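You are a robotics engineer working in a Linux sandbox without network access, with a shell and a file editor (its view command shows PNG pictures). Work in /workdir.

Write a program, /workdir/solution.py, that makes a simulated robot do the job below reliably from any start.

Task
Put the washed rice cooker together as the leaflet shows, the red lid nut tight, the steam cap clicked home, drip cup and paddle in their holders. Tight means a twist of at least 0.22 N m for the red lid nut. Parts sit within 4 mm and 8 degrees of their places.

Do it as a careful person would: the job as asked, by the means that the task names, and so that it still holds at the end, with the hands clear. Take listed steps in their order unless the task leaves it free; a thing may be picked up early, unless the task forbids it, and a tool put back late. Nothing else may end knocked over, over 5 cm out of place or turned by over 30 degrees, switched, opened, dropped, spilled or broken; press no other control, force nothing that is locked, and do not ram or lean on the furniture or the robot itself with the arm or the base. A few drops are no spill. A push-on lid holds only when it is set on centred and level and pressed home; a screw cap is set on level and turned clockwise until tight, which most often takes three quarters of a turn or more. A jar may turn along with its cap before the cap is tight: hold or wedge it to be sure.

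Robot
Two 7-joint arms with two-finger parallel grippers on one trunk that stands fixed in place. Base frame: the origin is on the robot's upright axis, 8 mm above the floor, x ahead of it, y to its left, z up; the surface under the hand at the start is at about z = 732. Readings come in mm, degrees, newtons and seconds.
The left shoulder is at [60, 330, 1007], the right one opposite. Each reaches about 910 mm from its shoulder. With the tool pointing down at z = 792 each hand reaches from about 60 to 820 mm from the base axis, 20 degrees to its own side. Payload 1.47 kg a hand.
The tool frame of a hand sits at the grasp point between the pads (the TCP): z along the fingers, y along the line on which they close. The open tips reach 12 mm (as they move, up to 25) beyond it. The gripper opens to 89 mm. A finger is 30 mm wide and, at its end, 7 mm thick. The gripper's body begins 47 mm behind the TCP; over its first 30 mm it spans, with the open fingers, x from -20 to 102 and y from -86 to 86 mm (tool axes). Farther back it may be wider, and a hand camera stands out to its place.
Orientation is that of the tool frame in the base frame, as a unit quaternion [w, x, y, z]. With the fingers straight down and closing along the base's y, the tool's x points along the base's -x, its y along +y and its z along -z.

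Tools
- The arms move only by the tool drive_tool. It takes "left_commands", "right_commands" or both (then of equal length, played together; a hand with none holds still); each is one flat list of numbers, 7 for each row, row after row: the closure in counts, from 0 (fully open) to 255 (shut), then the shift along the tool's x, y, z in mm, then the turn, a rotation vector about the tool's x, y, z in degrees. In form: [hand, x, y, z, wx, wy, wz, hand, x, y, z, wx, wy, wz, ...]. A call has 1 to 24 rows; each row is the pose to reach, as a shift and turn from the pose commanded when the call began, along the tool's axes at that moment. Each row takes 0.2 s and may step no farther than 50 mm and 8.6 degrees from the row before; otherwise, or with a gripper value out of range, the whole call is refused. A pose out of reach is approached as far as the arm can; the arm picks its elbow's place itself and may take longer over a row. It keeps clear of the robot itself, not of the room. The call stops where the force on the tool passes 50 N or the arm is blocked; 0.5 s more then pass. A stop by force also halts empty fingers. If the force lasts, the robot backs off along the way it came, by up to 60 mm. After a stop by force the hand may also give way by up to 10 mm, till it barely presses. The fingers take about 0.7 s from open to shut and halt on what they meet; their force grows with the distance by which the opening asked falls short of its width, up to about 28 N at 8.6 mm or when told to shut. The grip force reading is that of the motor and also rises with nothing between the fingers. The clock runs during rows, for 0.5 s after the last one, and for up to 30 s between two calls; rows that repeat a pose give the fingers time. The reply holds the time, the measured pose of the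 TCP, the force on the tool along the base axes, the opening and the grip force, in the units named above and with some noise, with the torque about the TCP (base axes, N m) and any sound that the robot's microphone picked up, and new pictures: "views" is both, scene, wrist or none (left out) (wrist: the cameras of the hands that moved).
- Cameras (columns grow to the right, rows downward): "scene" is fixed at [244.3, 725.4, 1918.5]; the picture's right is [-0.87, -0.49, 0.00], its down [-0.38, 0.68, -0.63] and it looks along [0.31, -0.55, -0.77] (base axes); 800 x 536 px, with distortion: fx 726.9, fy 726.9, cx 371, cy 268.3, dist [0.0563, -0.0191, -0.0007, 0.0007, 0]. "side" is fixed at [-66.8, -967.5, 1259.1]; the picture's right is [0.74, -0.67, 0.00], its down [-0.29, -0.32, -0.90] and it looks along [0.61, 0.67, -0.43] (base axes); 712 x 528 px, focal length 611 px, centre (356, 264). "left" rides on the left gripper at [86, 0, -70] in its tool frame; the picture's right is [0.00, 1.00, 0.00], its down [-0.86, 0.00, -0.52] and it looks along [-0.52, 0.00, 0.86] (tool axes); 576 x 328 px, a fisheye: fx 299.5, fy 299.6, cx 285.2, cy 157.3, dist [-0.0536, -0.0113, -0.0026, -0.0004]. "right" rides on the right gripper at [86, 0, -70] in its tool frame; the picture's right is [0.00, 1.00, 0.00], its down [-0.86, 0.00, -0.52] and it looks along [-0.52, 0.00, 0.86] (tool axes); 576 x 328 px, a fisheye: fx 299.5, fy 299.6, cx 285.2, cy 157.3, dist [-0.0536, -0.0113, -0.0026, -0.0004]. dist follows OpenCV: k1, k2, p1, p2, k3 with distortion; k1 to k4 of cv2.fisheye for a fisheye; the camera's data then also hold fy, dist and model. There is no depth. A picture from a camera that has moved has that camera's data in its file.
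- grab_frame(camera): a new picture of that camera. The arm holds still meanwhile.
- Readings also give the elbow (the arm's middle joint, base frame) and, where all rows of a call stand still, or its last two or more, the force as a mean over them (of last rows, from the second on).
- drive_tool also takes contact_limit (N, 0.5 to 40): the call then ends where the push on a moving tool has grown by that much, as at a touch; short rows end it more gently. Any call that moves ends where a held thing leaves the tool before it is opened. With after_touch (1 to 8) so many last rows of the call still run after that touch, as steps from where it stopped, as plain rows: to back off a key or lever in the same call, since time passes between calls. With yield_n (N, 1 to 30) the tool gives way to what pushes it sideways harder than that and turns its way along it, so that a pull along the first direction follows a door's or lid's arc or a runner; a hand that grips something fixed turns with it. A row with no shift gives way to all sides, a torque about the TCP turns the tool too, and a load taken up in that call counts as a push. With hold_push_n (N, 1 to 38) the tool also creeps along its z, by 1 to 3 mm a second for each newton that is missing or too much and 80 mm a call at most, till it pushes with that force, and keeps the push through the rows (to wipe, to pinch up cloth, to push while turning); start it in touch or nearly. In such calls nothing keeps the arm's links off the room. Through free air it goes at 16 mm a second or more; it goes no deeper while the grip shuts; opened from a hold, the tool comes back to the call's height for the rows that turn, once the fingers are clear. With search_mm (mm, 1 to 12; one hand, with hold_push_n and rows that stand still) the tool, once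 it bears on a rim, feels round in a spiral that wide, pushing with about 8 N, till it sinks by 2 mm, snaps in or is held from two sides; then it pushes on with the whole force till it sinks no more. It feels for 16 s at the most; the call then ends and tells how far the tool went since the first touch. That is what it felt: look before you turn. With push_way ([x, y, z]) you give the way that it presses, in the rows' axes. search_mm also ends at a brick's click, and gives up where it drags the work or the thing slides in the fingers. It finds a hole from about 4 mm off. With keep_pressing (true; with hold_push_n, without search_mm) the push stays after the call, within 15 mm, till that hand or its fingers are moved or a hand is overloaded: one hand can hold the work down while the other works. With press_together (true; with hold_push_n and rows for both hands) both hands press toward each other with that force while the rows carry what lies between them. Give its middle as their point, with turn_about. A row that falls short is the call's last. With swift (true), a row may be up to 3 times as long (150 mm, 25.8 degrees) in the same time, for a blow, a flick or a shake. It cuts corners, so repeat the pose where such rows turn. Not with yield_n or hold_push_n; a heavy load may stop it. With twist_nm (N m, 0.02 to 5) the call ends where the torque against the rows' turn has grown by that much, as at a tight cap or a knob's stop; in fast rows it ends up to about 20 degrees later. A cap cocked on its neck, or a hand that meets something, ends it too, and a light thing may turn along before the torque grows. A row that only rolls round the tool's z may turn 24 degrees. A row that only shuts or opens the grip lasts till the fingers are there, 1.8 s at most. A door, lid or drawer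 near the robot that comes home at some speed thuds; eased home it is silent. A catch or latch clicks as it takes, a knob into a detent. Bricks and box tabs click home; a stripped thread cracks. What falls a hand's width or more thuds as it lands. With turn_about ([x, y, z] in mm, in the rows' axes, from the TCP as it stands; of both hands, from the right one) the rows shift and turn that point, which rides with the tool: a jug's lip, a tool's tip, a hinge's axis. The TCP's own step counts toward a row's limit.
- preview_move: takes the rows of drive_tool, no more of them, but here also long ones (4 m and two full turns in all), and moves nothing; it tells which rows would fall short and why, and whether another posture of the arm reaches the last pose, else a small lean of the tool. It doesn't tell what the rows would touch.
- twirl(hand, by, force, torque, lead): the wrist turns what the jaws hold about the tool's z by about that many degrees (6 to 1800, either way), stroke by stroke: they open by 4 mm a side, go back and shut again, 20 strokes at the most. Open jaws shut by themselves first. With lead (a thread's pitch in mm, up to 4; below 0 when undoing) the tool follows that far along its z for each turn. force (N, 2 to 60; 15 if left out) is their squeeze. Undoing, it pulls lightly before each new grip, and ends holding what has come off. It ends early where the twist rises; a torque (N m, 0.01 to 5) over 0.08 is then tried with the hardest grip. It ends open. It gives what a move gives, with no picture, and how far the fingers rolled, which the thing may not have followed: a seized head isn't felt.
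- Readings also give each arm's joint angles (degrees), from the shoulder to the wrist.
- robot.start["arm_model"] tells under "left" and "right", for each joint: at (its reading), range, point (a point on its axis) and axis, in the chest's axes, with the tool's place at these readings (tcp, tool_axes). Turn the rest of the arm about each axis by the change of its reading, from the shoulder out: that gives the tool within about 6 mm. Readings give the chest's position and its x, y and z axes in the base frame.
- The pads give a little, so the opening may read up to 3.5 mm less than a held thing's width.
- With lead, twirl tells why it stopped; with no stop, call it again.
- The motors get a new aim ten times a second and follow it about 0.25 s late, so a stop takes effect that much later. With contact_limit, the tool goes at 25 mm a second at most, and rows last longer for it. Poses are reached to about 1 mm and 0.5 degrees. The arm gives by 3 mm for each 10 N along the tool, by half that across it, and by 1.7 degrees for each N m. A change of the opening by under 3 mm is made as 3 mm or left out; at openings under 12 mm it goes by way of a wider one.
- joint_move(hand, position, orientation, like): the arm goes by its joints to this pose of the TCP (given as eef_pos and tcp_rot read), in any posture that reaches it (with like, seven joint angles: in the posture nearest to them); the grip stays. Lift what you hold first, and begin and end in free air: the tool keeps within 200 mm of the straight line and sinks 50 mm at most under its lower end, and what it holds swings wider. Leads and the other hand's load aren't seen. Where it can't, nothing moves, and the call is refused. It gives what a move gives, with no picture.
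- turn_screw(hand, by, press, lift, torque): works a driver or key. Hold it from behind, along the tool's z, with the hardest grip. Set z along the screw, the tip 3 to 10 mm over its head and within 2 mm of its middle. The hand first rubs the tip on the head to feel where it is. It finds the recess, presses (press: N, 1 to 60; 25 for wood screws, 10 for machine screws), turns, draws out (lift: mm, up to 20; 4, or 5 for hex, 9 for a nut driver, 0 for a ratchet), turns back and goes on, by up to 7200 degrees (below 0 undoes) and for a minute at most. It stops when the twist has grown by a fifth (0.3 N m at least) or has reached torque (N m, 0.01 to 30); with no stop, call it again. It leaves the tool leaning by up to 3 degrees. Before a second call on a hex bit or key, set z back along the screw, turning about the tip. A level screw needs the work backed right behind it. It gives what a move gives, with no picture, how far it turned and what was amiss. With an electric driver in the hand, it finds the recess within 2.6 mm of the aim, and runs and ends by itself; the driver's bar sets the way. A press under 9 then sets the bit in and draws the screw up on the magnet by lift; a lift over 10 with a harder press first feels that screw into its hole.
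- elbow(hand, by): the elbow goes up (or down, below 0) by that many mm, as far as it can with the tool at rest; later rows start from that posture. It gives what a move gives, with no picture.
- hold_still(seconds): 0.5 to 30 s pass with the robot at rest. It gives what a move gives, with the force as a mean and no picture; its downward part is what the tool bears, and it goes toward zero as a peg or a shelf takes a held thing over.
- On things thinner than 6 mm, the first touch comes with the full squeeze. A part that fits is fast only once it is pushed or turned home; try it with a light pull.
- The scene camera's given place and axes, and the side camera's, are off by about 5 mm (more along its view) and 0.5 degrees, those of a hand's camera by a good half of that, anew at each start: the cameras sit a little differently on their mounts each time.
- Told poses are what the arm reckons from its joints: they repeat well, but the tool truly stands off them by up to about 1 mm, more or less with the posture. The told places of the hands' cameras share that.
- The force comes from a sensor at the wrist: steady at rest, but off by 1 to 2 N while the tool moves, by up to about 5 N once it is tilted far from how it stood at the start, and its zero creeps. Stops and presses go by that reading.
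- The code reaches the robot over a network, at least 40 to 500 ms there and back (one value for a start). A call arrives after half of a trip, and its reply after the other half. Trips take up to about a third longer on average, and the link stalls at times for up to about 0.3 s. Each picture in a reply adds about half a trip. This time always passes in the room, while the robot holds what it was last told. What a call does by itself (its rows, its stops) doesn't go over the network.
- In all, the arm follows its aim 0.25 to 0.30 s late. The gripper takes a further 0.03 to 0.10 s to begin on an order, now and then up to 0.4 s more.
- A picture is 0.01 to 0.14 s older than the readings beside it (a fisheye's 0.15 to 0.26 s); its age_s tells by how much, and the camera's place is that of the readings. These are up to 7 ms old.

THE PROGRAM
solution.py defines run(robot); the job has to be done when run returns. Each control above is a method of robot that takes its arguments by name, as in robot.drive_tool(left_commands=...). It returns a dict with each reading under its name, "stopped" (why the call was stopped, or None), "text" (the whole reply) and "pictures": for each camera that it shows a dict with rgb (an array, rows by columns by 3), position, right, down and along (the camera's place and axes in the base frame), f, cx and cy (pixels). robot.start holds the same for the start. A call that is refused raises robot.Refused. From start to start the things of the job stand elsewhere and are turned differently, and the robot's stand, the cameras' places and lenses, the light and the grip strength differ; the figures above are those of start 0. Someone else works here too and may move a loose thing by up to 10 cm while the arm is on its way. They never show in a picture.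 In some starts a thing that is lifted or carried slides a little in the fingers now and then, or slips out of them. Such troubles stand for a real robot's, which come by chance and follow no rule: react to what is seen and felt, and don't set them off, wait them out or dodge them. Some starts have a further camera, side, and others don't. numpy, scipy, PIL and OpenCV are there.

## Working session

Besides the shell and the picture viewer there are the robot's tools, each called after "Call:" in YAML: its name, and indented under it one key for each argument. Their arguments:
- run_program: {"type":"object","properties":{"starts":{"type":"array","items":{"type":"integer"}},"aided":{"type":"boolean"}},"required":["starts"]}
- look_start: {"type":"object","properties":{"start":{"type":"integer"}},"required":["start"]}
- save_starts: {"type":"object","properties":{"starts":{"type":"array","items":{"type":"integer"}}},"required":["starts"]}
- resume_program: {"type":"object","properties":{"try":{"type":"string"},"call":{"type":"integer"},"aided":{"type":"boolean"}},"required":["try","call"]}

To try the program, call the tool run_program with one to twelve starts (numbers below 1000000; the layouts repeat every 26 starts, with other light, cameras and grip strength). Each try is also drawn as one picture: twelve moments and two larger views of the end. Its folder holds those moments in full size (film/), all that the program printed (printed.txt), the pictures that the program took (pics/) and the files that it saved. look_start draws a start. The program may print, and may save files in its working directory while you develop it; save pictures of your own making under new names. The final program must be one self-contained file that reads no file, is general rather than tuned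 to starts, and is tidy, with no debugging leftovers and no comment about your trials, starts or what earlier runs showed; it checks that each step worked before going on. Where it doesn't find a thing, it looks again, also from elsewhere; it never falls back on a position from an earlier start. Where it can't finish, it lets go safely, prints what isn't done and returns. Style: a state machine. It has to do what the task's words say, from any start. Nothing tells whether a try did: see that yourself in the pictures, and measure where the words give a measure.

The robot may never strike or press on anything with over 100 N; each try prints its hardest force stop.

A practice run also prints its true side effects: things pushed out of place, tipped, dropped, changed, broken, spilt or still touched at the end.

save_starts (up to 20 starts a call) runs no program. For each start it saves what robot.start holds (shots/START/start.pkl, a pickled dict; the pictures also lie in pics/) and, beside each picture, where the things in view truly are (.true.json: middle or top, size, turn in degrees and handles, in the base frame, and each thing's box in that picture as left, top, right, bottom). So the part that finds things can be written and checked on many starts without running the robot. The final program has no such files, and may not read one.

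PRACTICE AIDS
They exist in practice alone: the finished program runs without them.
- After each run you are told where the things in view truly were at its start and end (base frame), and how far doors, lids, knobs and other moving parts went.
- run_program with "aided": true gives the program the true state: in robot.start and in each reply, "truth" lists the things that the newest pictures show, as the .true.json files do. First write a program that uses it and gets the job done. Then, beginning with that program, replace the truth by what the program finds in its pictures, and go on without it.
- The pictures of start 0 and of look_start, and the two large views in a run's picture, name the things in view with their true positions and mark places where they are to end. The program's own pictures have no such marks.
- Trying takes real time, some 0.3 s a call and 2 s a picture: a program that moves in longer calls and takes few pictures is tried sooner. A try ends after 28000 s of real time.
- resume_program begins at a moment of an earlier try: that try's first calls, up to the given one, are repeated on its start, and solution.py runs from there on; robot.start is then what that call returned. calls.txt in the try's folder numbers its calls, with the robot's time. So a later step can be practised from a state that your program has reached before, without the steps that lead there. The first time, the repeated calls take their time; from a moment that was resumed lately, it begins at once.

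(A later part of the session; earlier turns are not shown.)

```bash
cd /workdir && cat src/d_arm.py src/c_vision.py
```

```text
# ---------------------------------------------------------------- the arms

OPEN = 88.8
CAMERA_AT = vec(86, 0, -70)


def tip_reach(opening):
    """How far the fingertips stand beyond the TCP: they swing forward as they close."""
    return math.sqrt(55 ** 2 - (opening / 2 - 9) ** 2) - 30.5


OPEN_FINGERS = [Line([(x, side * y, z) for x, y, z in corners]) for side in (-1, 1) for corners in (
    [(14, 44, 10), (-14, 44, 10), (-14, 44.1, -24)], [(15, 47, 10.75), (15, 55, 10.75)],
    [(15, 52.2, 11), (15, 52.2, -4)])]


def finger_boxes(opening):
    """What the fingers hide from their camera, in the tool frame."""
    tip, pad = tip_reach(opening), opening / 2
    return [Box((-x, x), sorted((side * (pad + inner), side * (pad + outer))), (tip - back, tip - front))
            for side in (-1, 1)
            for x, inner, outer, front, back in
            ((15.5, 0, 10, 0, 40), (17, 3, 16, 22, 60), (19, 8, 25, 42, 75), (19, 8, 50, 60, 80))]


def hand_spheres(opening):
    """The hand as spheres (x, y, z, radius) in the tool frame."""
    tip, pad = tip_reach(opening), opening / 2
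    finger = [(x, pad + 4, tip - back, 4) for x in (-12, 0, 12) for back in (3, 14)]
    finger += [(x, pad + 6, tip - 28, 6) for x in (-10, 10)]
    finger += [(x, y, z, r) for x in (-10, 10) for y, z, r in
               ((pad + 10, tip - 45, 8), (pad + 24, tip - 60, 10), (pad / 2 + 45, -68, 16))]
    spheres = finger + [(x, -y, z, r) for x, y, z, r in finger]
    spheres += [(0, y, -68, 22) for y in (-24, 0, 24)]
    spheres += [(0, 0, -112, 42), (48, 0, -92, 24), (86, 0, -68, 23), (88, 0, -95, 25), (-38, 0, -148, 36),
                (0, 0, -165, 48), (0, 0, -215, 50), (0, 0, -260, 50)]
    return np.array(spheres, float)


class Chain:
    """Kinematics of one arm, for many postures at once."""

    def __init__(self, start, side):
        model = start['arm_model'][side]
        chest = shifted(frame(), start['chest position'])
        chest[:3, :3] = np.transpose(start['chest axes'])
        self.zero = vec(*model['at'])
        self.low, self.high = np.transpose(model['range'])
        self.points = apply(chest, model['point'])
        self.axes = unit(np.array(model['axis']) @ chest[:3, :3].T)
        self.tool = chest @ frame(model['tcp'], turn_of(np.transpose(model['tool_axes'])))
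        self.shoulder = self.points[0]

    def forward(self, joints):
        """Tool poses, and a point and the direction of each joint's axis."""
        pose = np.tile(np.eye(4), (len(joints), 1, 1))
        points, axes = [], []
        for point, axis, angle in zip(self.points, self.axes, (joints - self.zero).T):
            points.append(pose[:, :3, :3] @ point + pose[:, :3, 3])
            axes.append(pose[:, :3, :3] @ axis)
            step = np.tile(np.eye(4), (len(joints), 1, 1))
            step[:, :3, :3] = rotation(angle[:, None] * axis)
            step[:, :3, 3] = point - step[:, :3, :3] @ point
            pose = pose @ step
        return pose @ self.tool, np.stack(points, 1), np.stack(axes, 1)

    def solve(self, poses, seed=None):
        """Elbow-up joint angles for the poses, and how strained each is (inf: out of reach)."""
        poses = np.asarray(poses)
        joints = np.zeros((len(poses), 7)) + (vec(0, 10, 0, 90, 0, 60, 0) if seed is None else seed)
        if seed is None:
            joints[:, 0] = self.axes[0, 2] * bearing(poses[:, :3, 3] - 200 * poses[:, :3, 2] - self.shoulder)
        ease = vec(1, 1, .05, 1, 1, 1, 3)
        for _ in range(45):
            now, points, axes = self.forward(joints)
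            miss = np.c_[poses[:, :3, 3] - now[:, :3, 3],
                         200 * np.radians(turn_of(poses[:, :3, :3] @ now[:, :3, :3].transpose(0, 2, 1)))]
            if norm(miss).max() < .05:
                break
            slopes = np.concatenate([np.cross(axes, now[:, None, :3, 3] - points), 200 * axes], 2)
            eased = slopes * ease[:, None]
            step = eased @ np.linalg.solve(slopes.transpose(0, 2, 1) @ eased + 50 * np.eye(6), miss[..., None])
            step = np.degrees(step[..., 0])
            step *= np.minimum(1, 15 / (np.abs(step[:, :6]).max(1, keepdims=True) + 1e-9))
            joints += step
            joints[:, 6] = wrap(joints[:, 6])
            joints[:, :6] = np.clip(joints[:, :6], self.low[:6], self.high[:6])
        reach = norm(points[:, 5] - self.shoulder)
        room = np.minimum(joints - self.low, self.high - joints).min(1)
        strain = (np.maximum(reach - 590, 0) / 35) ** 2 + (np.maximum(300 - reach, 0) / 50) ** 2 \
            + (joints[:, 4] / 90) ** 2 + (joints[:, 6] / 130) ** 2 + (np.maximum(joints[:, 5] - 110, 0) / 30) ** 2
        return joints, np.where((norm(miss) < .5) & (reach < 643) & (room > 6), strain, np.inf)


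class Arm:
    """One arm: its latest readings, the pose that it was last told, and its moves."""

    def __init__(self, robot, side):
        self.robot, self.side = robot, side
        self.chain = Chain(robot.start, side)
        self.closure = 0
        self.read(robot.start)
        self.aim = self.pose

    def read(self, reply):
        w, x, y, z = reply[self.side + '_tcp_rot']
        self.pose = frame(reply[self.side + '_eef_pos'], Rotation.from_quat([x, y, z, w]).as_rotvec(degrees=True))
        self.joints = vec(*reply[self.side + '_joint angles'])
        self.force = vec(*reply[self.side + '_contact_force'])
        self.torque = vec(*reply[self.side + '_wrist_torque'])
        self.width = reply[self.side + '_width']
        self.stopped, self.text = reply['stopped'], reply['text']

    def drive(self, poses, **options):
        rows = [[self.closure, *step[:3, 3], *turn_of(step)] for step in inv(self.aim) @ np.array(poses)]
        self.read(self.robot.drive_tool(**{self.side + '_commands': np.ravel(rows).tolist()}, **options))
        self.aim = self.pose if self.stopped else poses[-1]

    def glide(self, goal, stride=20, twist=6, **options):
        """Goes straight to goal; tells whether it got there without a stop."""
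        start = self.aim
        shift, turn = (goal - start)[:3, 3], turn_of(inv(start) @ goal)
        count = max(1, math.ceil(max(norm(shift) / stride, norm(turn) / twist)))
        poses = [shifted(start @ frame(turn=turn * t), shift * t) for t in np.arange(1, count + 1) / count]
        for first in range(0, count, 24):
            self.drive(poses[first:first + 24], **options)
            if self.stopped:
                return False
        return True

    def nudge(self, shift, stride=20, **options):
        return self.glide(shifted(self.aim, shift), stride, **options)

    def settle(self, goal, point):
        """Works off the joints' friction until the readings put point (tool frame) where goal has it."""
        for gain in (.8, .6, .5, .5, .5):
            miss, turn = apply(goal, point) - apply(self.pose, point), turn_of(inv(self.pose) @ goal)
            if norm(miss[:2]) < .35 and abs(miss[2]) < .8 and norm(turn) < .6:
                return
            aim = self.aim @ frame(point, turn * gain * (norm(turn) > .3)) @ frame(-vec(*point))
            self.glide(shifted(aim, miss * gain))

    def swing(self, pose, joints):
        x, y, z, w = Rotation.from_matrix(pose[:3, :3]).as_quat().tolist()
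        self.read(self.robot.joint_move(hand=self.side, position=pose[:3, 3].tolist(),
                                        orientation=[w, x, y, z], like=joints.tolist()))
        self.aim = self.pose if self.stopped else pose

    def fingers(self, opening):
        self.closure = round(float(np.clip(255 * (1 - opening / OPEN), 0, 255)))
        self.drive([self.aim])

    def rest(self):
        self.read(self.robot.hold_still(seconds=.5))


# ---------------------------------------------------------------- seeing

def ramp(value, zero, one):
    return np.clip((value - zero) / (one - zero), 0, 1)


class View:
    """A picture from a hand's fisheye camera, with maps of its edges and colours."""

    def __init__(self, picture, hand, opening, mount):
        told = frame(picture['position'], turn_of(np.transpose([picture[k] for k in ('right', 'down', 'along')])))
        self.pose, self.hand = told @ mount, hand
        self.focal, self.centre = vec(picture['f'], picture['fy']), vec(picture['cx'], picture['cy'])
        self.bend = np.r_[picture['dist'][::-1], 1]
        rgb = picture['rgb'].astype(np.float32)
        self.light = cv2.GaussianBlur((rgb / 255) ** 2.2, (0, 0), .6)
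        self.log = np.log(cv2.GaussianBlur(rgb, (0, 0), .9) + 12)
        gx, gy = (cv2.Sobel(self.log, cv2.CV_32F, *way, scale=1 / 8) for way in ((1, 0), (0, 1)))
        xx, yy, xy = (gx * gx).mean(2), (gy * gy).mean(2), (gx * gy).mean(2)
        self.grain = cv2.GaussianBlur(np.dstack([xx - yy, 2 * xy]) / (xx + yy + .035 ** 2)[..., None], (0, 0), .8)
        rows, columns = np.indices(rgb.shape[:2])
        self.clear = (np.hypot(columns - self.centre[0], rows - self.centre[1]) < .98 * self.focal[0]).astype(np.uint8)
        self.clear[:3] = self.clear[-14:] = self.clear[:, :3] = self.clear[:, -3:] = 0
        for box in finger_boxes(opening) if opening is not None else ():
            corners = self.project(apply(hand, box.outline()))
            cv2.fillConvexPoly(self.clear, cv2.convexHull(corners.round().astype(np.int32)), 0)
        self.colours = {}

    def project(self, points):
        local = (points - self.pose[:3, 3]) @ self.pose[:3, :3]
        r = np.hypot(local[..., 0], local[..., 1]) + 1e-9
        angle = np.minimum(np.arctan2(r, local[..., 2]), 1.35)
        return local[..., :2] * (angle * np.polyval(self.bend, angle ** 2) / r)[..., None] * self.focal + self.centre

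    def lookup(self, image, pixels):
        index = np.clip(pixels + .5, 0, vec(*image.shape[1::-1]) - 1).astype(np.int32)
        return image[index[..., 1], index[..., 0]]

    def trace(self, poses, edges):
        """Pixels and normals in the picture of edges placed at each of the poses."""
        turn = poses[:, :3, :3].transpose(0, 2, 1)
        points = edges[:, :3] @ turn + poses[:, None, :3, 3]
        pixels = self.project(points)
        return pixels, unit(self.project(points + .2 * edges[:, 3:] @ turn) - pixels)[..., ::-1] * (-1, 1)

    def snap(self, pixels, normals, reach):
        """How far along each normal the nearest strong edge lies; nan where there is none."""
        steps = np.arange(-reach - 1, reach + 1.1, .5)
        line = pixels[:, None] + normals[:, None] * steps[:, None]
        along = normals[:, None, ::-1] * (-1, 1)
        profile = sum(cv2.remap(self.light, (line + k * along).astype(np.float32), None, cv2.INTER_CUBIC)
                      for k in (-1.2, 0, 1.2)).clip(0) / 3
        slope = norm(profile[:, 2:] - profile[:, :-2])
        shade = np.log(profile ** (1 / 2.2) + .08)
        contrast = norm(shade[:, 4:] - shade[:, :-4])
        before, here, after = slope[:, :-2], slope[:, 1:-1], slope[:, 2:]
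        free = self.lookup(self.clear, line) > 0
        peak = (here >= before) & (here > after) & (contrast > .07) & free[:, 4:] & free[:, :-4]
        merit = peak * np.sqrt(contrast) * np.exp(-.8 * (steps[2:-2] / reach) ** 2)
        offset = steps[2:-2] + .25 * (before - after) / np.minimum(before - 2 * here + after, -1e-9)
        best = np.arange(len(pixels)), merit.argmax(1)
        return np.where(peak[best], offset[best], np.nan)

    def sort_colours(self, table):
        """Sorts the pixels by how much redder and brighter they are than the table top."""
        pixels = self.project(np.array([(x, y, table) for x, y in work_area(12)]))
        sample = self.lookup(self.log, pixels)[self.lookup(self.clear, pixels) > 0]
        warmth, shine = (self.log @ mix - np.median(sample @ mix) for mix in (vec(1, -1, 0), vec(1, 1, 1) / 3))
        blueness = self.log @ vec(0, -1, 1) - np.median(sample @ vec(0, -1, 1))
        self.colours = {
            'red': ramp(warmth, .4, .65),
            'plain': ramp(warmth, .04, .14) * ramp(warmth, .75, .5),
            'dark': ramp(shine, .05, -.4),
            'light': ramp(shine, .1, .35),
            'pale': ramp(shine + 2 * warmth, 0, .25),
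            'blue': ramp(blueness, .02, .1),
            'table': ramp(abs(warmth), .18, .08)}


def work_area(step):
    return itertools.product(np.arange(330, 1030, step), np.arange(-820, 680, step))


def agreement(views, edges, poses):
    """For each pose, how well the edges (one array for each view) lie on edges of the pictures."""
    total, seen = np.zeros(len(poses)), np.zeros(len(poses))
    for view, lines in zip(views, edges):
        pixels, normals = view.trace(poses, lines)
        grain, clear = view.lookup(view.grain, pixels), view.lookup(view.clear, pixels)
        x, y = normals[..., 0], normals[..., 1]
        total += (clear * (grain[..., 0] * (x * x - y * y) + grain[..., 1] * 2 * x * y)).sum(1)
        seen += clear.sum(1)
    return total / np.maximum(seen, .6 * max(map(len, edges)) + 1)


def varied(pose, pivot, changes):
    """The pose shifted and turned about pivot by each row (x, y, z, turn about x, y, z) of changes."""
    changes, point = np.array(changes, float), apply(pose, pivot)
    steps = np.tile(np.eye(4), (len(changes), 1, 1))
    steps[:, :3, :3] = rotation(changes[:, 3:])
    steps[:, :3, 3] = point + changes[:, :3] - steps[:, :3, :3] @ point
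    return steps @ pose


def grid(*spans):
    """All combinations of values; each span is (limit, step), or 0 for a value that stays 0."""
    return list(itertools.product(*(np.arange(-span[0], span[0] + 1e-6, span[1]) if span else [0] for span in spans)))


def fit(views, edges_of, guess, pivot, spread, prior=None):
    """Refines a pose on the pictures' edges, with spread (6 sigmas) round prior. Gives it and its share of hits."""
    pose, prior = guess, guess if prior is None else prior
    for reach in (5, 3, 2, 2):
        probes = varied(pose, pivot, np.r_[np.zeros((1, 6)), .01 * np.eye(6)])
        slopes, offsets, expected = [], [], 0
        for view in views:
            edges = edges_of(pose, view)
            pixels, normals = view.trace(probes, edges)
            clear = view.lookup(view.clear, pixels[0]) > 0
            if clear.any():
                slopes.append(((pixels[1:] - pixels[0]) * normals[0]).sum(2).T[clear] / .01)
                offsets.append(view.snap(pixels[0, clear], normals[0, clear], reach))
                expected = max(expected, .35 * len(edges), 12)
        if not offsets:
            return guess, 0
        slopes, offsets = np.vstack(slopes), np.nan_to_num(np.concatenate(offsets), nan=1e3)
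        away = np.r_[apply(pose, pivot) - apply(prior, pivot), turn_of(pose @ inv(prior))]
        stiffness, step = 1 / np.square(np.maximum(spread, 1e-3)), np.zeros(6)
        for scale in np.geomspace(reach, reach / 2.2, 6):
            weights = 1 / (1 + ((offsets - slopes @ step) / scale) ** 2) ** 2
            step = np.linalg.solve(slopes.T @ (slopes * weights[:, None]) + np.diag(stiffness),
                                   slopes.T @ (weights * offsets) - stiffness * away)
        pose = varied(pose, pivot, [step])[0]
    return pose, (abs(offsets - slopes @ step) < .9).sum() / max(len(offsets), expected)


def camera_mount(pictures):
    """How the camera really sits against its told place, from (picture, hand pose) pairs with open fingers."""
    views = [View(picture, hand, None, frame()) for picture, hand in pictures]
    for view in views:
        view.pose = inv(view.hand) @ view.pose
    edges = np.vstack([line.edges() for line in OPEN_FINGERS])
    guesses = varied(frame(), (0, 0, 0), grid((9, .75), (9, .75), (6, 2), 0, 0, 0))
    best = guesses[np.argsort(-agreement(views, [edges] * len(views), guesses))[:4]]
    seen, share = max((fit(views, lambda *_: edges, guess, CAMERA_AT, (5, 5, 5, .3, .3, .3), frame()) for guess in best),
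                      key=lambda found: found[1])
    return inv(views[0].pose) @ inv(seen) @ views[0].pose, share
```

```bash
cd /workdir && cat src/e_plan.py dev/mk.sh dev/x0.py
```

```text
# ---------------------------------------------------------------- planning

DETOUR = 5


@dataclass
class Grip:
    pose: np.ndarray
    width: float
    opening: float
    cost: float
    seats: bool


@dataclass
class Stance:
    """An arm's posture with which it has a grip on a part that lies at pose."""
    pose: np.ndarray
    joints: np.ndarray
    cost: float


@dataclass
class Move:
    side: str
    grip: Grip
    pick: Stance
    put: Stance
    final: bool = False

    @property
    def cost(self):
        return self.grip.cost + self.pick.cost + self.put.cost


def grips_of(part):
    grips = []
    for hold in part.holds:
        for heading, lean in itertools.product(hold.headings, hold.leans):
            hand, tip = tool(heading, lean), tip_reach(hold.width)
            bite = apply(hand, (-13 * np.clip(lean / 40, -1, 1), 0, tip - max(abs(lean) - 50, 0) * .35))
            bite[2] = apply(hand, [(-15, 0, tip), (15, 0, tip)])[:, 2].min()
            pose = inv(hold.rest) @ shifted(hand, hold.point - bite)
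            grips.append(Grip(pose, hold.width, hold.width + hold.play, hold.cost + (lean / 45) ** 2, hold.seats))
    return grips


class World:
    """Where the table and the things are believed to be."""

    def __init__(self, chains):
        self.chains = chains
        self.table = self.area = None
        self.poses = {}

    def gap(self, points, skip=(), extra=None):
        """Distance of each point from the nearest thing."""
        gap = np.full(points.shape[:-1], 150.0)
        for name, pose in {**self.poses, **(extra or {})}.items():
            near = norm(points - pose[:3, 3]) < 290
            if name not in skip and near.any():
                local = apply(inv(pose), points[near])
                gap[near] = np.min([gap[near]] + [solid.distance(local) for solid in KIT[name].solids], 0)
        return gap

    def arm_gap(self, side, joints, opening, skip=(), extra=None):
        """Room round hand and forearm in each posture; bulky links count as a little larger."""
        poses, points, _ = self.chains[side].forward(joints)
        spheres = hand_spheres(opening)
        centres = spheres[:, :3] @ poses[:, :3, :3].transpose(0, 2, 1) + poses[:, None, :3, 3]
        forearm = points[:, 5:6] + np.linspace(0, 1, 5)[:, None] * (points[:, 3:4] - points[:, 5:6])
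        centres, radii = np.concatenate([centres, forearm], 1), np.r_[spheres[:, 3], [55] * 5]
        gap = np.minimum(self.gap(centres, skip, extra), centres[..., 2] - self.table) - radii
        return (gap * np.where(radii < 7, 3, 1)).min(1)

    def stances(self, name, side, grip, poses):
        """For each of the poses, the best way to have this grip on the part there."""
        turns, chain = KIT[name].turns, self.chains[side]
        options = (np.array(poses)[:, None] @ np.array([spin(turn) for turn in turns])).reshape(-1, 4, 4)
        hands = options @ grip.pose
        joints, cost = np.zeros((len(options), 7)), np.full(len(options), np.inf)
        near = (hands[:, 2, 2] < .05) & (norm(hands[:, :3, 3] - 247 * hands[:, :3, 2] - chain.shoulder) < 720)
        if near.any():
            joints[near], cost[near] = chain.solve(hands[near])
        found = []
        for pose, rows in zip(poses, np.arange(len(options)).reshape(len(poses), -1)):
            some = rows[np.isfinite(cost[rows])]
            if len(some):
                gap = self.arm_gap(side, joints[some], grip.opening, extra={name: pose})
                cost[some] += np.where(gap > 1, 4 / np.maximum(gap, 1), np.inf)
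            best = rows[cost[rows].argmin()]
            found.append(Stance(options[best], joints[best], cost[best]))
        return found

    def free_spots(self, name):
        """Poses in which the part can rest on the table, within reach of both arms."""
        part, spots = KIT[name], []
        hull = [p for solid in part.solids for p in solid.outline()]
        headings = (0,) if part.turns == ROUND else range(0, 360, 30)
        places = sorted(itertools.product(range(400, 720, 40), range(-440, 441, 40)),
                        key=lambda place: math.dist(place, (520, 0)))
        chosen = []
        for place in places:
            if len(chosen) < 6 and all(math.dist(place, other) > 110 for other in chosen):
                for rest, heading in itertools.product(part.rests, headings):
                    pose = frame((*place, self.table), (0, 0, heading)) @ rest
                    points = apply(pose, hull)
                    if self.gap(np.vstack([points, points.mean(0)]), (name,)).min() > 30 and self.on_table(points):
                        spots.append(pose)
                        chosen += [place] * (place not in chosen)
        return spots

    def on_table(self, points):
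        return all(cv2.pointPolygonTest(self.area, (x, y), False) >= 0 for x, y, _ in points)

    def mark_table(self):
        """Whatever lies between the things as they were found is table."""
        feet = [apply(pose, KIT[name].solids[0].outline()) for name, pose in self.poses.items()]
        self.area = cv2.convexHull(np.vstack(feet)[:, :2].astype(np.float32))

    def next_move(self, name, goal):
        """The move that takes the part to goal or, where no grip suits both ends, to a spot from which one does."""
        ways = list(itertools.product(self.chains, grips_of(KIT[name])))
        ends = [Move(side, grip, *self.stances(name, side, grip, [self.poses[name], goal]), final=True)
                for side, grip in ways]
        options = [(move.cost, move) for move in ends if move.grip.seats]
        spots = self.free_spots(name) if min(cost for cost, _ in options) > DETOUR else []
        if spots:
            firsts = sorted(ends, key=lambda move: move.grip.cost + move.pick.cost)[:6]
            lasts = sorted((move for _, move in options), key=lambda move: move.grip.cost + move.put.cost)[:6]
            onward = np.min([[move.grip.cost + move.put.cost + stance.cost
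                              for stance in self.stances(name, move.side, move.grip, spots)] for move in lasts], 0)
            for first in firsts:
                for put, rest in zip(self.stances(name, first.side, first.grip, spots), onward):
                    move = Move(first.side, first.grip, first.pick, put)
                    options.append((DETOUR + move.cost / 2 + rest, move))
        cost, move = min(options, key=lambda option: option[0])
        if not np.isfinite(cost):
            raise Trouble('no grip found for the %s' % KIT[name].label)
        return move

    def route(self, arm, goal, joints, load=None):
        """Waypoints (pose, joints) of a low way to goal that keeps the arm and its load (name, pose in hand) clear."""
        chain, opening = arm.chain, min(arm.width, OPEN)
        skip = load[:1] if load else ()

        def room(postures):
            gap = self.arm_gap(arm.side, postures, opening, skip)
            if load:
                hull = apply(load[1], [p for solid in KIT[load[0]].solids for p in solid.outline()])
                points = np.array([apply(pose, hull) for pose in chain.forward(postures)[0]])
                gap = np.minimum(gap, np.minimum(self.gap(points, skip), points[..., 2] - self.table).min(1))
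            return gap

        def raised(pose, seed):
            """The pose itself and some above it, drawn towards the shoulder where they are out of reach."""
            inward = unit((chain.shoulder - pose[:3, 3]) * (1, 1, 0))
            found = [(0, pose, seed)]
            for rise in (40, 90, 140, 200, 270):
                poses = [shifted(pose, rise * UP + back * inward) for back in (0, 12, 30, 60, 110)]
                postures, strain = chain.solve(poses, found[-1][2])
                found += [(rise, poses[i], postures[i]) for i in np.flatnonzero(np.isfinite(strain))[:1]]
            return found

        ends = room(np.array([arm.joints, joints]))
        pairs = sorted(itertools.product(raised(arm.pose, arm.joints), raised(goal, joints)),
                       key=lambda pair: sum(rise + 30 * (rise > 0) for rise, _, _ in pair))
        for margin in (22, 8):
            for (rise, *out), (fall, *over) in pairs:
                way = [out] * (rise > 0) + [over] * (fall > 0) + [(goal, joints)]
                stops = [arm.joints] + [posture for _, posture in way]
                path = np.vstack([np.linspace(a, b, 3 + int(np.abs(b - a).max() / 2.5))
                                  for a, b in zip(stops, stops[1:])])
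                places = chain.forward(path)[0][:, :2, 3]
                needed = np.minimum(ends[0] - 4 + .1 * norm(places - places[0]),
                                    ends[1] - 4 + .1 * norm(places - places[-1]))
                if (room(path) > np.minimum(needed, margin)).all():
                    return way
        raise Trouble('no clear way for the %s arm' % arm.side)


cd /workdir; cat src/a_geom.py src/b_kit.py src/d_arm.py src/e_plan.py dev/model.py dev/x0.py dev/$1 > solution.py; python -c "import solution"
import pickle, time
np.set_printoptions(precision=1, suppress=True, linewidth=200)
NAMES={'body':'rice cooker body','pot':'inner pot','insert':'steaming insert','gasket':'grey sealing gasket','plate':'steel pressure plate','lid':'cream lid shell','nut':'red lid nut','cap':'black steam cap','pin':'red float pin','weight':'pressure weight','paddle':'rice paddle','cup':'drip cup','block':'draining block'}
SHORT={v:k for k,v in NAMES.items()}
OFF={'body':(8.5,-2.5,0),'plate':(-9.5,0,0)}
def tpose(n,t): return frame((*t['centre'][:2],t['foot_top_z'][0]),(0,0,t['yaw']+90))@frame(OFF.get(n,(0,0,0)))
class X:
    def __init__(s, robot):
        s.robot = robot; s.k = 0; s.T = {}; s.quiet = False
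        if 'arm_model' not in robot.start: robot.start.update(ARM_MODEL)
        s.arms = {k: Arm(robot, k) for k in ('left', 'right')}
        for a in s.arms.values(): a.closure = 0 if a.width > 86 else 255
        s.w = World({k: a.chain for k, a in s.arms.items()})
        s.truth(robot.start)
        if robot.start['time'] > 0:
            for c in ('scene', 'left', 'right'): s.truth(robot.grab_frame(camera=c))
        s.w.table = s.w.poses['body'][2, 3]
        if 'block' not in s.w.poses: s.w.poses['block'] = s.w.poses['paddle'] @ frame((-35, 0, -5))
        s.w.area = np.array([[380,-600],[900,-600],[900,500],[380,500]],np.float32)
    def truth(s, r):
        for t in r.get('truth', []):
            n = SHORT.get(t['name'])
            if n: s.T[n] = t
            if n and t['tilt'] < 30: s.w.poses[n] = tpose(n, t)
    def snap(s, a, tag, n=None):
        a.rest(); r = s.robot.grab_frame(camera=a.side); s.truth(r); s.k += 1
        r = dict(r); r.update(hand=a.pose, width=a.width, side=a.side, poses=dict(s.w.poses), table=s.w.table)
        pickle.dump(r, open('%02d_%s.pkl' % (s.k, tag), 'wb'))
        if n:
            t = s.T[n]; rel = inv(s.w.poses['body']) @ s.w.poses[n]
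            print('   truth', tag, 'seen' if any(x['name'] == NAMES[n] for x in r.get('truth', [])) else 'UNSEEN', t['centre'], t['yaw'], 'tilt', t['tilt'], 'in body', rel[:3, 3], '%.0f' % bearing(rel[:3, 0]), 'F', a.force, 'T', a.torque.tolist(), 'w', a.width)
    def show(s, a, tag): print(' ', tag, a.pose[:3, 3], 'F', a.force, 'w', a.width, (a.stopped or '')[:90], *[l for l in a.text.split('\n') if 'sound' in l or 'heard' in l])
    def travel(s, a, goal, seed=None, load=None):
        q, c = a.chain.solve([goal], seed)
        if not np.isfinite(c[0]): print('  unreachable?', q)
        way = s.w.route(a, goal, q[0], load); print('  way', [p[:3, 3].round().tolist() for p, _ in way])
        for p, q in way:
            a.swing(p, q)
            if a.stopped: s.show(a, 'STOP')
    def park(s, a):
        k = 1 if a.side == 'left' else -1; goal = shifted(tool(20 * k, 20), (400, 460 * k, 1080))
        if norm((goal - a.pose)[:3, 3]) > 10: s.travel(a, goal)
    def pick(s, n, m):
        a = s.arms[m.side]; s.park(s.arms['left' if m.side == 'right' else 'right'])
        print(n, m.side, 'lean %.0f' % (180 - tilt_of(m.grip.pose)), m.pick.joints, m.put.joints)
        turn = inv(s.w.poses[n]) @ m.pick.pose
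        if a.width < 86: a.fingers(OPEN)
        for k in range(3):
            g = s.w.poses[n] @ turn @ m.grip.pose
            s.travel(a, shifted(g, 45 * UP - 25 * g[:3, 2]), m.pick.joints); s.snap(a, n + '_hover', n)
            g2 = s.w.poses[n] @ turn @ m.grip.pose
            if norm((g2 - g)[:3, 3]) < 6: break
            print('  MOVED')
        g = g2
        a.fingers(m.grip.opening); a.glide(shifted(g, 32 * UP)); a.settle(shifted(g, 32 * UP), (0, 0, 20))
        a.nudge(-32 * UP, 5, contact_limit=4); s.show(a, 'down')
        if not a.stopped: a.settle(g, (0, 0, 20))
        a.fingers(0); s.show(a, 'shut'); held = inv(a.pose) @ s.w.poses[n] @ turn
        a.nudge((KIT[n].draw + 15) * UP, 5); s.show(a, 'lift'); s.snap(a, n + '_held', n)
        print('   in hand shift', (s.w.poses[n] @ turn - a.pose @ held)[:3, 3])
        s.turn = turn
        return a, held
    def bring(s, n, a, held, m):
        part = KIT[n]; goal = m.put.pose @ inv(held); hover = shifted(goal, (part.entry + 14) * UP)
        s.travel(a, hover, m.put.joints, (n, held)); a.settle(hover, held[:3, 3]); s.snap(a, n + '_over', n)
        d = (s.w.poses[n] - a.pose @ held)[:3, 3]; print('   in hand shift', d)
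        if norm(d[:2]) > 1.3: goal = shifted(goal, -d * (1, 1, 0)); hover = shifted(hover, -d * (1, 1, 0)); a.glide(hover); a.settle(hover, held[:3, 3])
        return goal
    def lower(s, n, a, goal, extra=25, limits=(3, 7)):
        for lim in limits:
            a.nudge(((goal - a.pose)[2, 3] - extra) * UP, 4, contact_limit=lim); s.show(a, 'lower'); print('   off', (a.pose - goal)[:3, 3])
        s.snap(a, n + '_down', n)
    def release(s, n, a, m, up=50):
        a.fingers(m.grip.opening); s.show(a, 'open'); a.nudge(up * UP, 10); a.fingers(OPEN); s.snap(a, n + '_after', n)
    def get(s, n):
        while True:
            m = s.w.next_move(n, s.w.poses[KIT[n].host] @ KIT[n].seat)
            a, held = s.pick(n, m); goal = s.bring(n, a, held, m)
            if m.final: return m, a, goal
            s.lower(n, a, goal, 6, (2,)); s.release(n, a, m, 60)
            if n == 'paddle': s.w.poses[n] = m.put.pose; s.freeze = n
    def do(s, n, up=50, **kw):
        m, a, goal = s.get(n); s.lower(n, a, goal, **kw); s.release(n, a, m, up)
```

```bash
cd /workdir && cat dev/v.py dev/v2.py dev/lay.py dev/p1.py dev/mont.py dev/x3.py dev/x4.py; ls runs shots; ls shots/0 shots/0/pics; ls runs/013_start23
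```

```text
import sys,time,pickle,glob,os; sys.path.insert(0,'/workdir/dev')
exec(''.join(open('/workdir/src/'+f).read() for f in('a_geom.py','b_kit.py','d_arm.py','c_vision.py','e_plan.py')))
from lay import things,NAMES
np.set_printoptions(precision=2,suppress=True,linewidth=200)
SHORT={v:k for k,v in NAMES.items()}
OFF={'body':(8.5,-2.5,0),'plate':(-9.5,0,0)}
def tpose(n,t): return frame((*t['centre'][:2],t['foot_top_z'][0]),(0,0,t['yaw']+90))@frame(OFF.get(n,(0,0,0)))
def hand_of(r,side):
    w,x,y,z=r[side+'_tcp_rot']; return frame(r[side+'_eef_pos'],Rotation.from_quat([x,y,z,w]).as_rotvec(degrees=True))
def raw(f):
    r=pickle.load(open(f,'rb')); side=list(r['pictures'])[0]
    if 'hand' not in r: r['hand']=hand_of(r,side); r['width']=r[side+'_width']
    r['side']=side; r['pic']=r['pictures'][side]; r['name']=f.split('/')[-2][1:3]+'_'+f.split('start')[-1].replace('/',':')[:-4]; return r
def load(*dirs):
    R=[raw(f) for d in dirs for f in sorted(glob.glob(f'/workdir/runs/{d}/*.pkl'))]; M={}; V=[]
    for side in('left','right'):
        P=[(r['pic'],r['hand']) for r in R if r['side']==side and r['width']>88.5]
        if P: M[side],sh=camera_mount(P[::max(1,len(P)//8)])
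    for r in R:
        v=View(r['pic'],r['hand'],r['width'],M[r['side']]); v.rgb=r['pic']['rgb']; v.name=r['name']; v.r=r
        v.T={SHORT[t['name']]:t for t in r.get('truth',[]) if t['name'] in SHORT}; v.P={n:tpose(n,t) for n,t in v.T.items()}; V.append(v)
    return V
def tile(tiles,cols,out='/workdir/dev/a.png'):
    tiles=list(tiles)
    while len(tiles)%cols: tiles.append(tiles[0]*0)
    cv2.imwrite(out,np.vstack([np.hstack(tiles[i:i+cols]) for i in range(0,len(tiles),cols)])[...,::-1])
def zoom(v,pts,size=380,text='',gamma=.7):
    uv=v.project(pts); ok=v.lookup(v.clear,uv)>0; u=uv[ok] if ok.any() else uv
    lo,hi=u.min(0),u.max(0);c=(lo+hi)/2;k=size/((hi-lo).max()+24)
    A=np.array([[k,0,size/2-k*c[0]],[0,k,size/2-k*c[1]]])
    im=cv2.warpAffine((255*(v.rgb/255.)**gamma).astype(np.uint8),A,(size,size),flags=cv2.INTER_CUBIC)
    for p in u@A[:,:2].T+A[:,2]:
        if abs(p).max()<5000: cv2.circle(im,(int(p[0]*16),int(p[1]*16)),18,(255,255,0),-1,cv2.LINE_AA,4)
    cv2.putText(im,getattr(v,'name','')+' '+text,(3,14),0,.45,(255,0,255)); return im
from v import *
if not os.path.exists('/tmp/V.pkl'):
    V=load('008_start9','009_start9','012_start9')+load('008_start3')+load('013_start23')+load('013_start7')+load('013_start11')+load('006_start0')+load('006_start5')
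    pickle.dump(V,open('/tmp/V.pkl','wb'))
V=pickle.load(open('/tmp/V.pkl','rb'))
def visible(v,name,pose,E,solids):
    w=World({}); w.poses={k:p for k,p in v.P.items() if k!=name and v.T[k]['tilt']<6}
    P=apply(pose,E[:,:3]); ray=P[:,None]+unit(v.pose[:3,3]-P)[:,None]*np.geomspace(4,np.min(norm(v.pose[:3,3]-P)),50)[:,None]
    loc=apply(inv(pose),ray)
    return (w.gap(ray).min(1)>0)&(np.min([s.distance(loc) for s in solids],0).min(1)>-1)
def tune(name,marks,P,solids=None,pick=lambda v:True,far=300,show=5):
    K=list(P); x=np.array([P[k] for k in K],float); solids=solids or KIT[name].solids
    def E(x,eye): return np.vstack([m.edges(eye) for m in marks(**dict(zip(K,x)))])
    U=[[v,v.P[name]] for v in V if name in v.P and v.T[name]['tilt']<2 and pick(v) and norm(v.pose[:3,3]-vec(*v.T[name]['centre']))<far]
    def eo(pose,v):
        e=E(x,apply(inv(pose),v.pose[:3,3])); k=visible(v,name,pose,e,solids); k[0]=True; return e[k]
    sp=vec(1.5,1.5,.5,.3,.3,1); x0=x.copy()
    for it in range(4):
        A=np.eye(len(x))*.3; b=(x0-x)*.3; S=[]
        for u in U:
            v=u[0]
            if it==0:
                G=varied(u[1],(0,0,0),grid((3,1),(3,1),0,0,0,0)); u[1]=G[agreement([v],[eo(u[1],v)],G).argmax()]
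            u[1],sh=fit([v],eo,u[1],(0,0,0),sp,v.P[name]); S.append(sh)
            if sh<.3: continue
            eye=apply(inv(u[1]),v.pose[:3,3]); e=E(x,eye); px,nn=v.trace(varied(u[1],(0,0,0),np.r_[np.zeros((1,6)),.01*np.eye(6)]),e)
            k=visible(v,name,u[1],e,solids)&(v.lookup(v.clear,px[0])>0); reach=(4,3,2,2)[it]
            off=np.nan_to_num(v.snap(px[0],nn[0],reach),nan=1e3); w=k/(1+(off/(reach/1.5))**2)**2
            Jp=((px[1:]-px[0])*nn[0]).sum(2).T/.01; Jx=[]
            for i in range(len(x)):
                e2=E(x+1e-4*np.eye(len(x))[i],eye); Jx.append(((v.trace(u[1][None],e2)[0][0]-px[0])*nn[0]).sum(1)/1e-4 if len(e2)==len(e) else 0*off)
            J=np.c_[np.array(Jx).T,Jp]; H=J.T@(J*w[:,None]); g=J.T@(w*off); n=len(x)
            H[n:,n:]+=np.diag(1/sp**2); g[n:]-=np.r_[(u[1]-v.P[name])[:3,3],turn_of(u[1]@inv(v.P[name]))]/sp**2
            Q=H[:n,n:]@inv(H[n:,n:]); A+=H[:n,:n]-Q@H[n:,:n]; b+=g[:n]-Q@g[n:]
        x=x+np.linalg.solve(A,b)
    S=np.array(S); D=np.array([np.r_[(inv(u[0].P[name])@u[1])[:3,3],turn_of(inv(u[0].P[name])@u[1])] for u in U])[S>.4]
    print(name,len(U),(S>.4).sum(),'share %.2f'%np.median(S[S>.3]),' '.join(f'{k}={a:.1f}({s:.1f})' for k,a,s in zip(K,x,np.sqrt(np.diag(inv(A))))),'\n   bias',D.mean(0),'sd',D.std(0))
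    G=[i for i in np.argsort([norm(u[0].pose[:3,3]-u[1][:3,3]) for u in U]) if S[i]>.3]
    return [zoom(U[i][0],apply(U[i][1],eo(U[i][1],U[i][0])[:,:3]),text='%.2f'%S[i]) for i in np.array(G)[np.linspace(0,len(G)*.7,show).astype(int)]]
def mirror(b): return [b,Box(b.x,(-b.y[1],-b.y[0]),b.z,b.bevel)]
if __name__=='__main__':
  T=[]
  if sys.argv[1]=='a':
    T+=tune('body',lambda R,z,r,zr,px0,px1,py0,py1,pz,cx,cy0,cy1,cz0,cz1,hx,hy0,hy1,hz0,hz1:[Ring(R,z),Ring(r,zr),*mirror(Box((px0,px1),(py0,py1),(125,pz),1.5)),Box((-cx,cx),(cy0,cy1),(cz0,cz1),.5),Box((-hx,hx),(hy0,hy1),(hz0,hz1),.5)],
      dict(R=102,z=124.5,r=81.2,zr=121,px0=96,px1=107,py0=9,py1=18,pz=149,cx=29,cy0=113,cy1=143,cz0=48,cz1=70,hx=32.5,hy0=-138,hy1=-123,hz0=28,hz1=70),[Tube(106,0,119,82),Tube(100,0,122,85)],far=340,pick=lambda v:'nut_tw' not in v.name and '_side' not in v.name and 'cap_down' not in v.name)
    T+=tune('pot',lambda R,r,z,ex,y0,y1,z0,z1:[Ring(R,z),Ring(r,z),*mirror(Box((-ex,ex),(y0,y1),(z0,z1),2.5))],dict(R=88,r=75.3,z=94.5,ex=20,y0=93,y1=106,z0=92,z1=112),[Tube(87,91,94,76),Tube(78,0,94,76)],pick=lambda v:'pot' in v.name or 'ins' in v.name)
    T+=tune('plate',lambda R,z,ty,tx,px,pr,pz,sr:[Ring(R,z),Line([(87,-ty,z),(tx,-ty,z),(tx,ty,z),(87,ty,z)]),Tube(pr,12,pz,at=(px,0)),Ring(pr,pz,(px,0)),Tube(sr,12,30)],dict(R=87,z=9,ty=7.7,tx=106,px=52,pr=4.6,pz=53,sr=7),pick=lambda v:'plate' in v.name or 'cup' in v.name[:12] and v.name[:2]=='06')
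    T+=tune('lid',lambda R,z,r0,px,pr,qx,qy,qr,cx,cy,cr,h0,h1,hy,hz,a,b:[Ring(R,z),Ring(r0,24),Ring(pr,24,(px,0)),Ring(qr,24,(qx,qy)),Ring(a,24,(qx,qy)),Ring(b,24,(qx,qy)),Ring(cr,24,(cx,cy)),Box((h0,h1),(-hy,hy),(24,hz),2.5)],
      dict(R=86,z=22,r0=8,px=52,pr=6,qx=12,qy=52,qr=5.8,cx=12,cy=-52,cr=9,h0=-58,h1=-44,hy=26,hz=40,a=8.5,b=10),[Tube(85,0,23)],pick=lambda v:'nut_tw' not in v.name and 'cap_down' not in v.name)
  else:
    tune('insert',lambda R,z,k,z0,z1:[Ring(R,z),Tube(k,z0,z1),Ring(k,z1)],dict(R=69,z=16,k=8,z0=44,z1=61),pick=lambda v:'ins' in v.name)
    tune('gasket',lambda R,z,r:[Ring(R,z),Ring(r,z)],dict(R=87.5,z=14,r=70.5),pick=lambda v:'gasket' in v.name)
    ok=lambda v:'nut_tw' not in v.name and 'cap_down' not in v.name and '_side' not in v.name
    T+=tune('nut',lambda R,z,S:[Ring(R,z),Tube(S,2,20)],dict(R=19,z=24,S=20),pick=ok,far=220,show=3)
    T+=tune('weight',lambda R,z,S,z2:[Ring(R,z),Ring(S,z2),Tube(S,0,z2)],dict(R=11,z=26,S=13,z2=18),[Tube(12.5,0,18),Tube(11.5,0,25)],pick=ok,far=220,show=3)
    T+=tune('cap',lambda R,z,a,b,c,d,zt:[Ring(R,z),Ring(a,zt),Ring(b,zt),Ring(c,zt),Ring(d,zt)],dict(R=19,z=22,a=10,b=8.5,c=5.3,d=3.8,zt=26),[Tube(18,12,21)],pick=ok,far=200,show=3)
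    T+=tune('pin',lambda R,z,S,s:[Ring(R,z),Tube(S,22,29),Tube(s,0,17),Ring(s,0)],dict(R=6.5,z=30,S=7,s=4.5),pick=ok,far=200,show=3)
    T+=tune('cup',lambda x,y,z:[Line([(x,y,z),(-x,y,z),(-x,-y,z),(x,-y,z),(x,y,z)])],dict(x=25,y=11,z=48),pick=ok,far=230,show=4)
    T+=tune('paddle',lambda hx,hy,z,bx,by,z0,z1,z2:[Box((-hx,hx),(-hy,hy),(80,z),3),Box((-bx,bx),(-by,by),(z0,z1),1),Line([(0,by,z1),(0,hy,z2)]),Line([(0,-by,z1),(0,-hy,z2)])],dict(hx=5,hy=10.5,z=165,bx=2.5,by=28,z0=10,z1=57,z2=81),pick=ok,far=330,show=4)
  tile(T,5,'/workdir/dev/%s.png'%sys.argv[1])
import json,glob,pickle,numpy as np
NAMES={'body':'rice cooker body','pot':'inner pot','insert':'steaming insert','gasket':'grey sealing gasket','plate':'steel pressure plate','lid':'cream lid shell','nut':'red lid nut','cap':'black steam cap','pin':'red float pin','weight':'pressure weight','paddle':'rice paddle','cup':'drip cup','block':'draining block'}
def things(s):
    d={}
    for f in glob.glob(f'/workdir/shots/{s}/pics/*.true.json'):
        for t in json.load(open(f))['things']: d[t['name']]=t
    return d
if __name__=='__main__':
    np.set_printoptions(precision=1,suppress=True,linewidth=200)
    st=pickle.load(open('shots/0/start.pkl','rb'))
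    for k in('left','right'):
        m=st['arm_model'][k]; print(k,m['range']); print(m['at'],m['point'],m['axis'])
    print(sorted(things(0)))
    for s in sorted(int(x.split('/')[1]) for x in glob.glob('shots/*')):
        d=things(s); o=[]
        for n in ('body','pot','insert','plate','lid','cup','nut','weight','paddle'):
            if NAMES[n] in d:
                c=np.array(d[NAMES[n]]['centre'][:2])+(n=='body')*np.array([8.5,-2.5]); o.append('%s %d/%d'%(n,np.linalg.norm(c-[60,330]),np.linalg.norm(c-[60,-330])))
        print(s,s%26,' '.join(o))
import sys,time,pickle; sys.path.insert(0,'/workdir/dev')
exec(''.join(open('/workdir/src/'+f).read() for f in('a_geom.py','b_kit.py','d_arm.py','e_plan.py')))
from lay import things,NAMES
np.set_printoptions(precision=0,suppress=True,linewidth=200)
OFF={'body':(8.5,-2.5,0),'plate':(-9.5,0,0)}
def tpose(n,t): return frame((*t['centre'][:2],t['foot_top_z'][0]),(0,0,t['yaw']+90))@frame(OFF.get(n,(0,0,0)))
def world(s):
    st=pickle.load(open(f'/workdir/shots/{s}/start.pkl','rb')); d=things(s)
    w=World({k:Chain(st,k) for k in('left','right')})
    w.poses={n:tpose(n,d[k]) for n,k in NAMES.items() if k in d}; w.table=w.poses['body'][2,3]
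    if 'block' not in w.poses: w.poses['block']=w.poses['paddle']@frame((-35,0,-5))
    w.mark_table(); return w
if __name__=='__main__':
  for s in range(int(sys.argv[1]),int(sys.argv[2])):
    w=world(s); o=[]; t=time.time()
    for n in ORDER:
        goal=w.poses[KIT[n].host]@KIT[n].seat
        o.append(n+':')
        for k in range(3):
            try: m=w.next_move(n,goal)
            except Trouble: o[-1]+='--'; break
            o[-1]+=f'{m.side[0]}{(180-tilt_of(m.grip.pose))*np.sign(m.grip.pose[2,0]+1e-6):.0f}'+(f'w{m.grip.width:.0f}' if n=='cup' else '')+f'/{m.cost:.0f}'; w.poses[n]=m.put.pose
            if m.final: break
            o[-1]+='>'
        w.poses[n]=goal
    print(s,*o[1:3],o[5],*o[9:],'%.1f'%(time.time()-t))
import sys,pickle
from PIL import Image, ImageDraw
def load(f):
    if f.endswith('.pkl'):
        r=pickle.load(open(f,'rb')); return Image.fromarray(list(r['pictures'].values())[0]['rgb'])
    return Image.open(f).convert('RGB')
def mont(fs,cols,scale,out='dev/a.png'):
    ims=[load(f) for f in fs]
    w=int(max(i.width for i in ims)*scale);h=int(max(i.height for i in ims)*scale)
    W=Image.new('RGB',(w*cols,h*((len(ims)+cols-1)//cols)))
    for k,i in enumerate(ims):
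        i=i.resize((int(i.width*scale),int(i.height*scale)),Image.BICUBIC)
        ImageDraw.Draw(i).text((4,4),fs[k].split('/')[-1],fill=(255,255,0))
        W.paste(i,((k%cols)*w,(k//cols)*h))
    W.save(out)
if __name__=='__main__':
    mont(sys.argv[4:],int(sys.argv[2]),float(sys.argv[3]),sys.argv[1])
def run(robot):
    x = X(robot); a = x.arms['left']
    a.fingers(54); a.glide(a.aim @ spin(-140), twist=23); a.glide(a.aim @ spin(-140), twist=23); a.fingers(0)
    c = a.aim[:3, 3].copy()
    for k in range(2):
        if not a.glide(a.aim @ spin(140), twist=12, twist_nm=.15): break
    print('run', a.pose[:3, 3], a.torque.tolist(), a.joints[6]); x.snap(a, 'nut_tw', 'nut')
    a.fingers(54); g = shifted(tool(bearing(a.aim[:3, 0]), 0), c); a.glide(g); print('zero', a.torque.tolist()); a.fingers(0)
    for k in range(24):
        a.glide(a.aim @ spin(3)); print(k, a.pose[:3, 3], a.force, a.torque.tolist(), a.width, a.joints[6], a.stopped)
        if k % 4 == 3: x.snap(a, 'nut_tw', 'nut'); print('     lid', x.T['lid']['yaw'])
    a.fingers(54); a.nudge(40 * UP); a.fingers(OPEN); x.snap(a, 'nut_after', 'nut')
    m, a, goal = x.get('cap')
    for lim in (2, 4, 4, 8, 8, 12, 20, 30):
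        a.nudge(-25 * UP if lim == 2 else -12 * UP, 3 if lim == 2 else 1.5, contact_limit=lim); x.show(a, 'cap %d' % lim); print('   off', (a.pose - goal)[:3, 3], a.text.split('chest axes')[1].split('\n')[1:]); x.snap(a, 'cap_down', 'cap')
    x.release('cap', a, m)
    for n in ('pin', 'weight', 'paddle', 'cup'): x.do(n, limits=(2, 4))
    print('.\n' * 800)
def probe(x, n):
    m, a, goal = x.get(n); B = x.w.poses['body'][:3, :3]
    for k in range(2): a.glide(shifted(goal, -25 * UP), 4, contact_limit=3)
    top = a.pose[2, 3] - goal[2, 3]; print('  first', top)
    for d in [(0, 0), (0, 1.5), (1.5, 0), (-1.5, 0), (0, -1.5), (0, 3), (1.5, 2), (-1.5, 2), (3, 0), (-3, 0), (3, 2), (-3, 2), (0, 4.5)]:
        if a.pose[2, 3] - goal[2, 3] < 28: break
        g = shifted(goal, B @ vec(*d, top + 2)); a.glide(g); a.glide(shifted(g, -12 * UP), 3, contact_limit=3); print('  peck', d, B.T @ (a.pose - goal)[:3, 3])
    for k in range(2): a.nudge(-60 * UP, 4, contact_limit=3 + 2 * k); print('  floor', B.T @ (a.pose - goal)[:3, 3])
    x.snap(a, n + '_down', n)
    a.nudge(4 * UP); g = a.aim.copy()
    for d in ((1, 0, 0), (-1, 0, 0), (0, 1, 0), (0, -1, 0)):
        f0 = a.force.copy()
        for k in range(1, 9):
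            a.glide(shifted(g, B @ vec(*d) * .8 * k))
            if abs((a.force - f0) @ B @ d) > 1.2: break
        print('  side', d, B.T @ (a.pose - goal)[:3, 3], B.T @ (a.force - f0)); x.snap(a, n + '_side', n); a.glide(g)
    a.nudge(-10 * UP, 4, contact_limit=3)
    x.release(n, a, m, 70)
def run(robot):
    x = X(robot)
    for n in ('paddle', 'cup'):
        try: probe(x, n)
        except Trouble as e: print(e)
    print('-' * 2600)
runs:
003_start0
004_start0
006_start0
006_start5
007_start0
008_start3
008_start9
009_start9
010_start9
011_start9
012_start9
013_start11
013_start23
013_start7

shots:
0
1
10
1003
11
12
13
14
15
16
17
18
19
2
20
21
22
23
24
25
26
3
4
5
52007
53
6
7
700011
8
9
999999
shots/0:
pics
start.pkl

shots/0/pics:
000_left.json
000_left.png
000_left.true.json
000_right.json
000_right.png
000_right.true.json
000_scene.json
000_scene.png
000_scene.true.json
000_side.json
000_side.png
000_side.true.json
01_paddle_hover.pkl
02_paddle_held.pkl
03_paddle_over.pkl
04_paddle_down.pkl
05_paddle_side.pkl
06_paddle_side.pkl
07_paddle_side.pkl
08_paddle_side.pkl
09_paddle_after.pkl
10_cup_hover.pkl
11_cup_held.pkl
12_cup_over.pkl
13_cup_down.pkl
14_cup_after.pkl
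15_cup_hover.pkl
16_cup_held.pkl
17_cup_over.pkl
18_cup_down.pkl
19_cup_side.pkl
20_cup_side.pkl
21_cup_side.pkl
22_cup_side.pkl
23_cup_after.pkl
calls.txt
film
film.png
pics
printed.txt
solution.py
```

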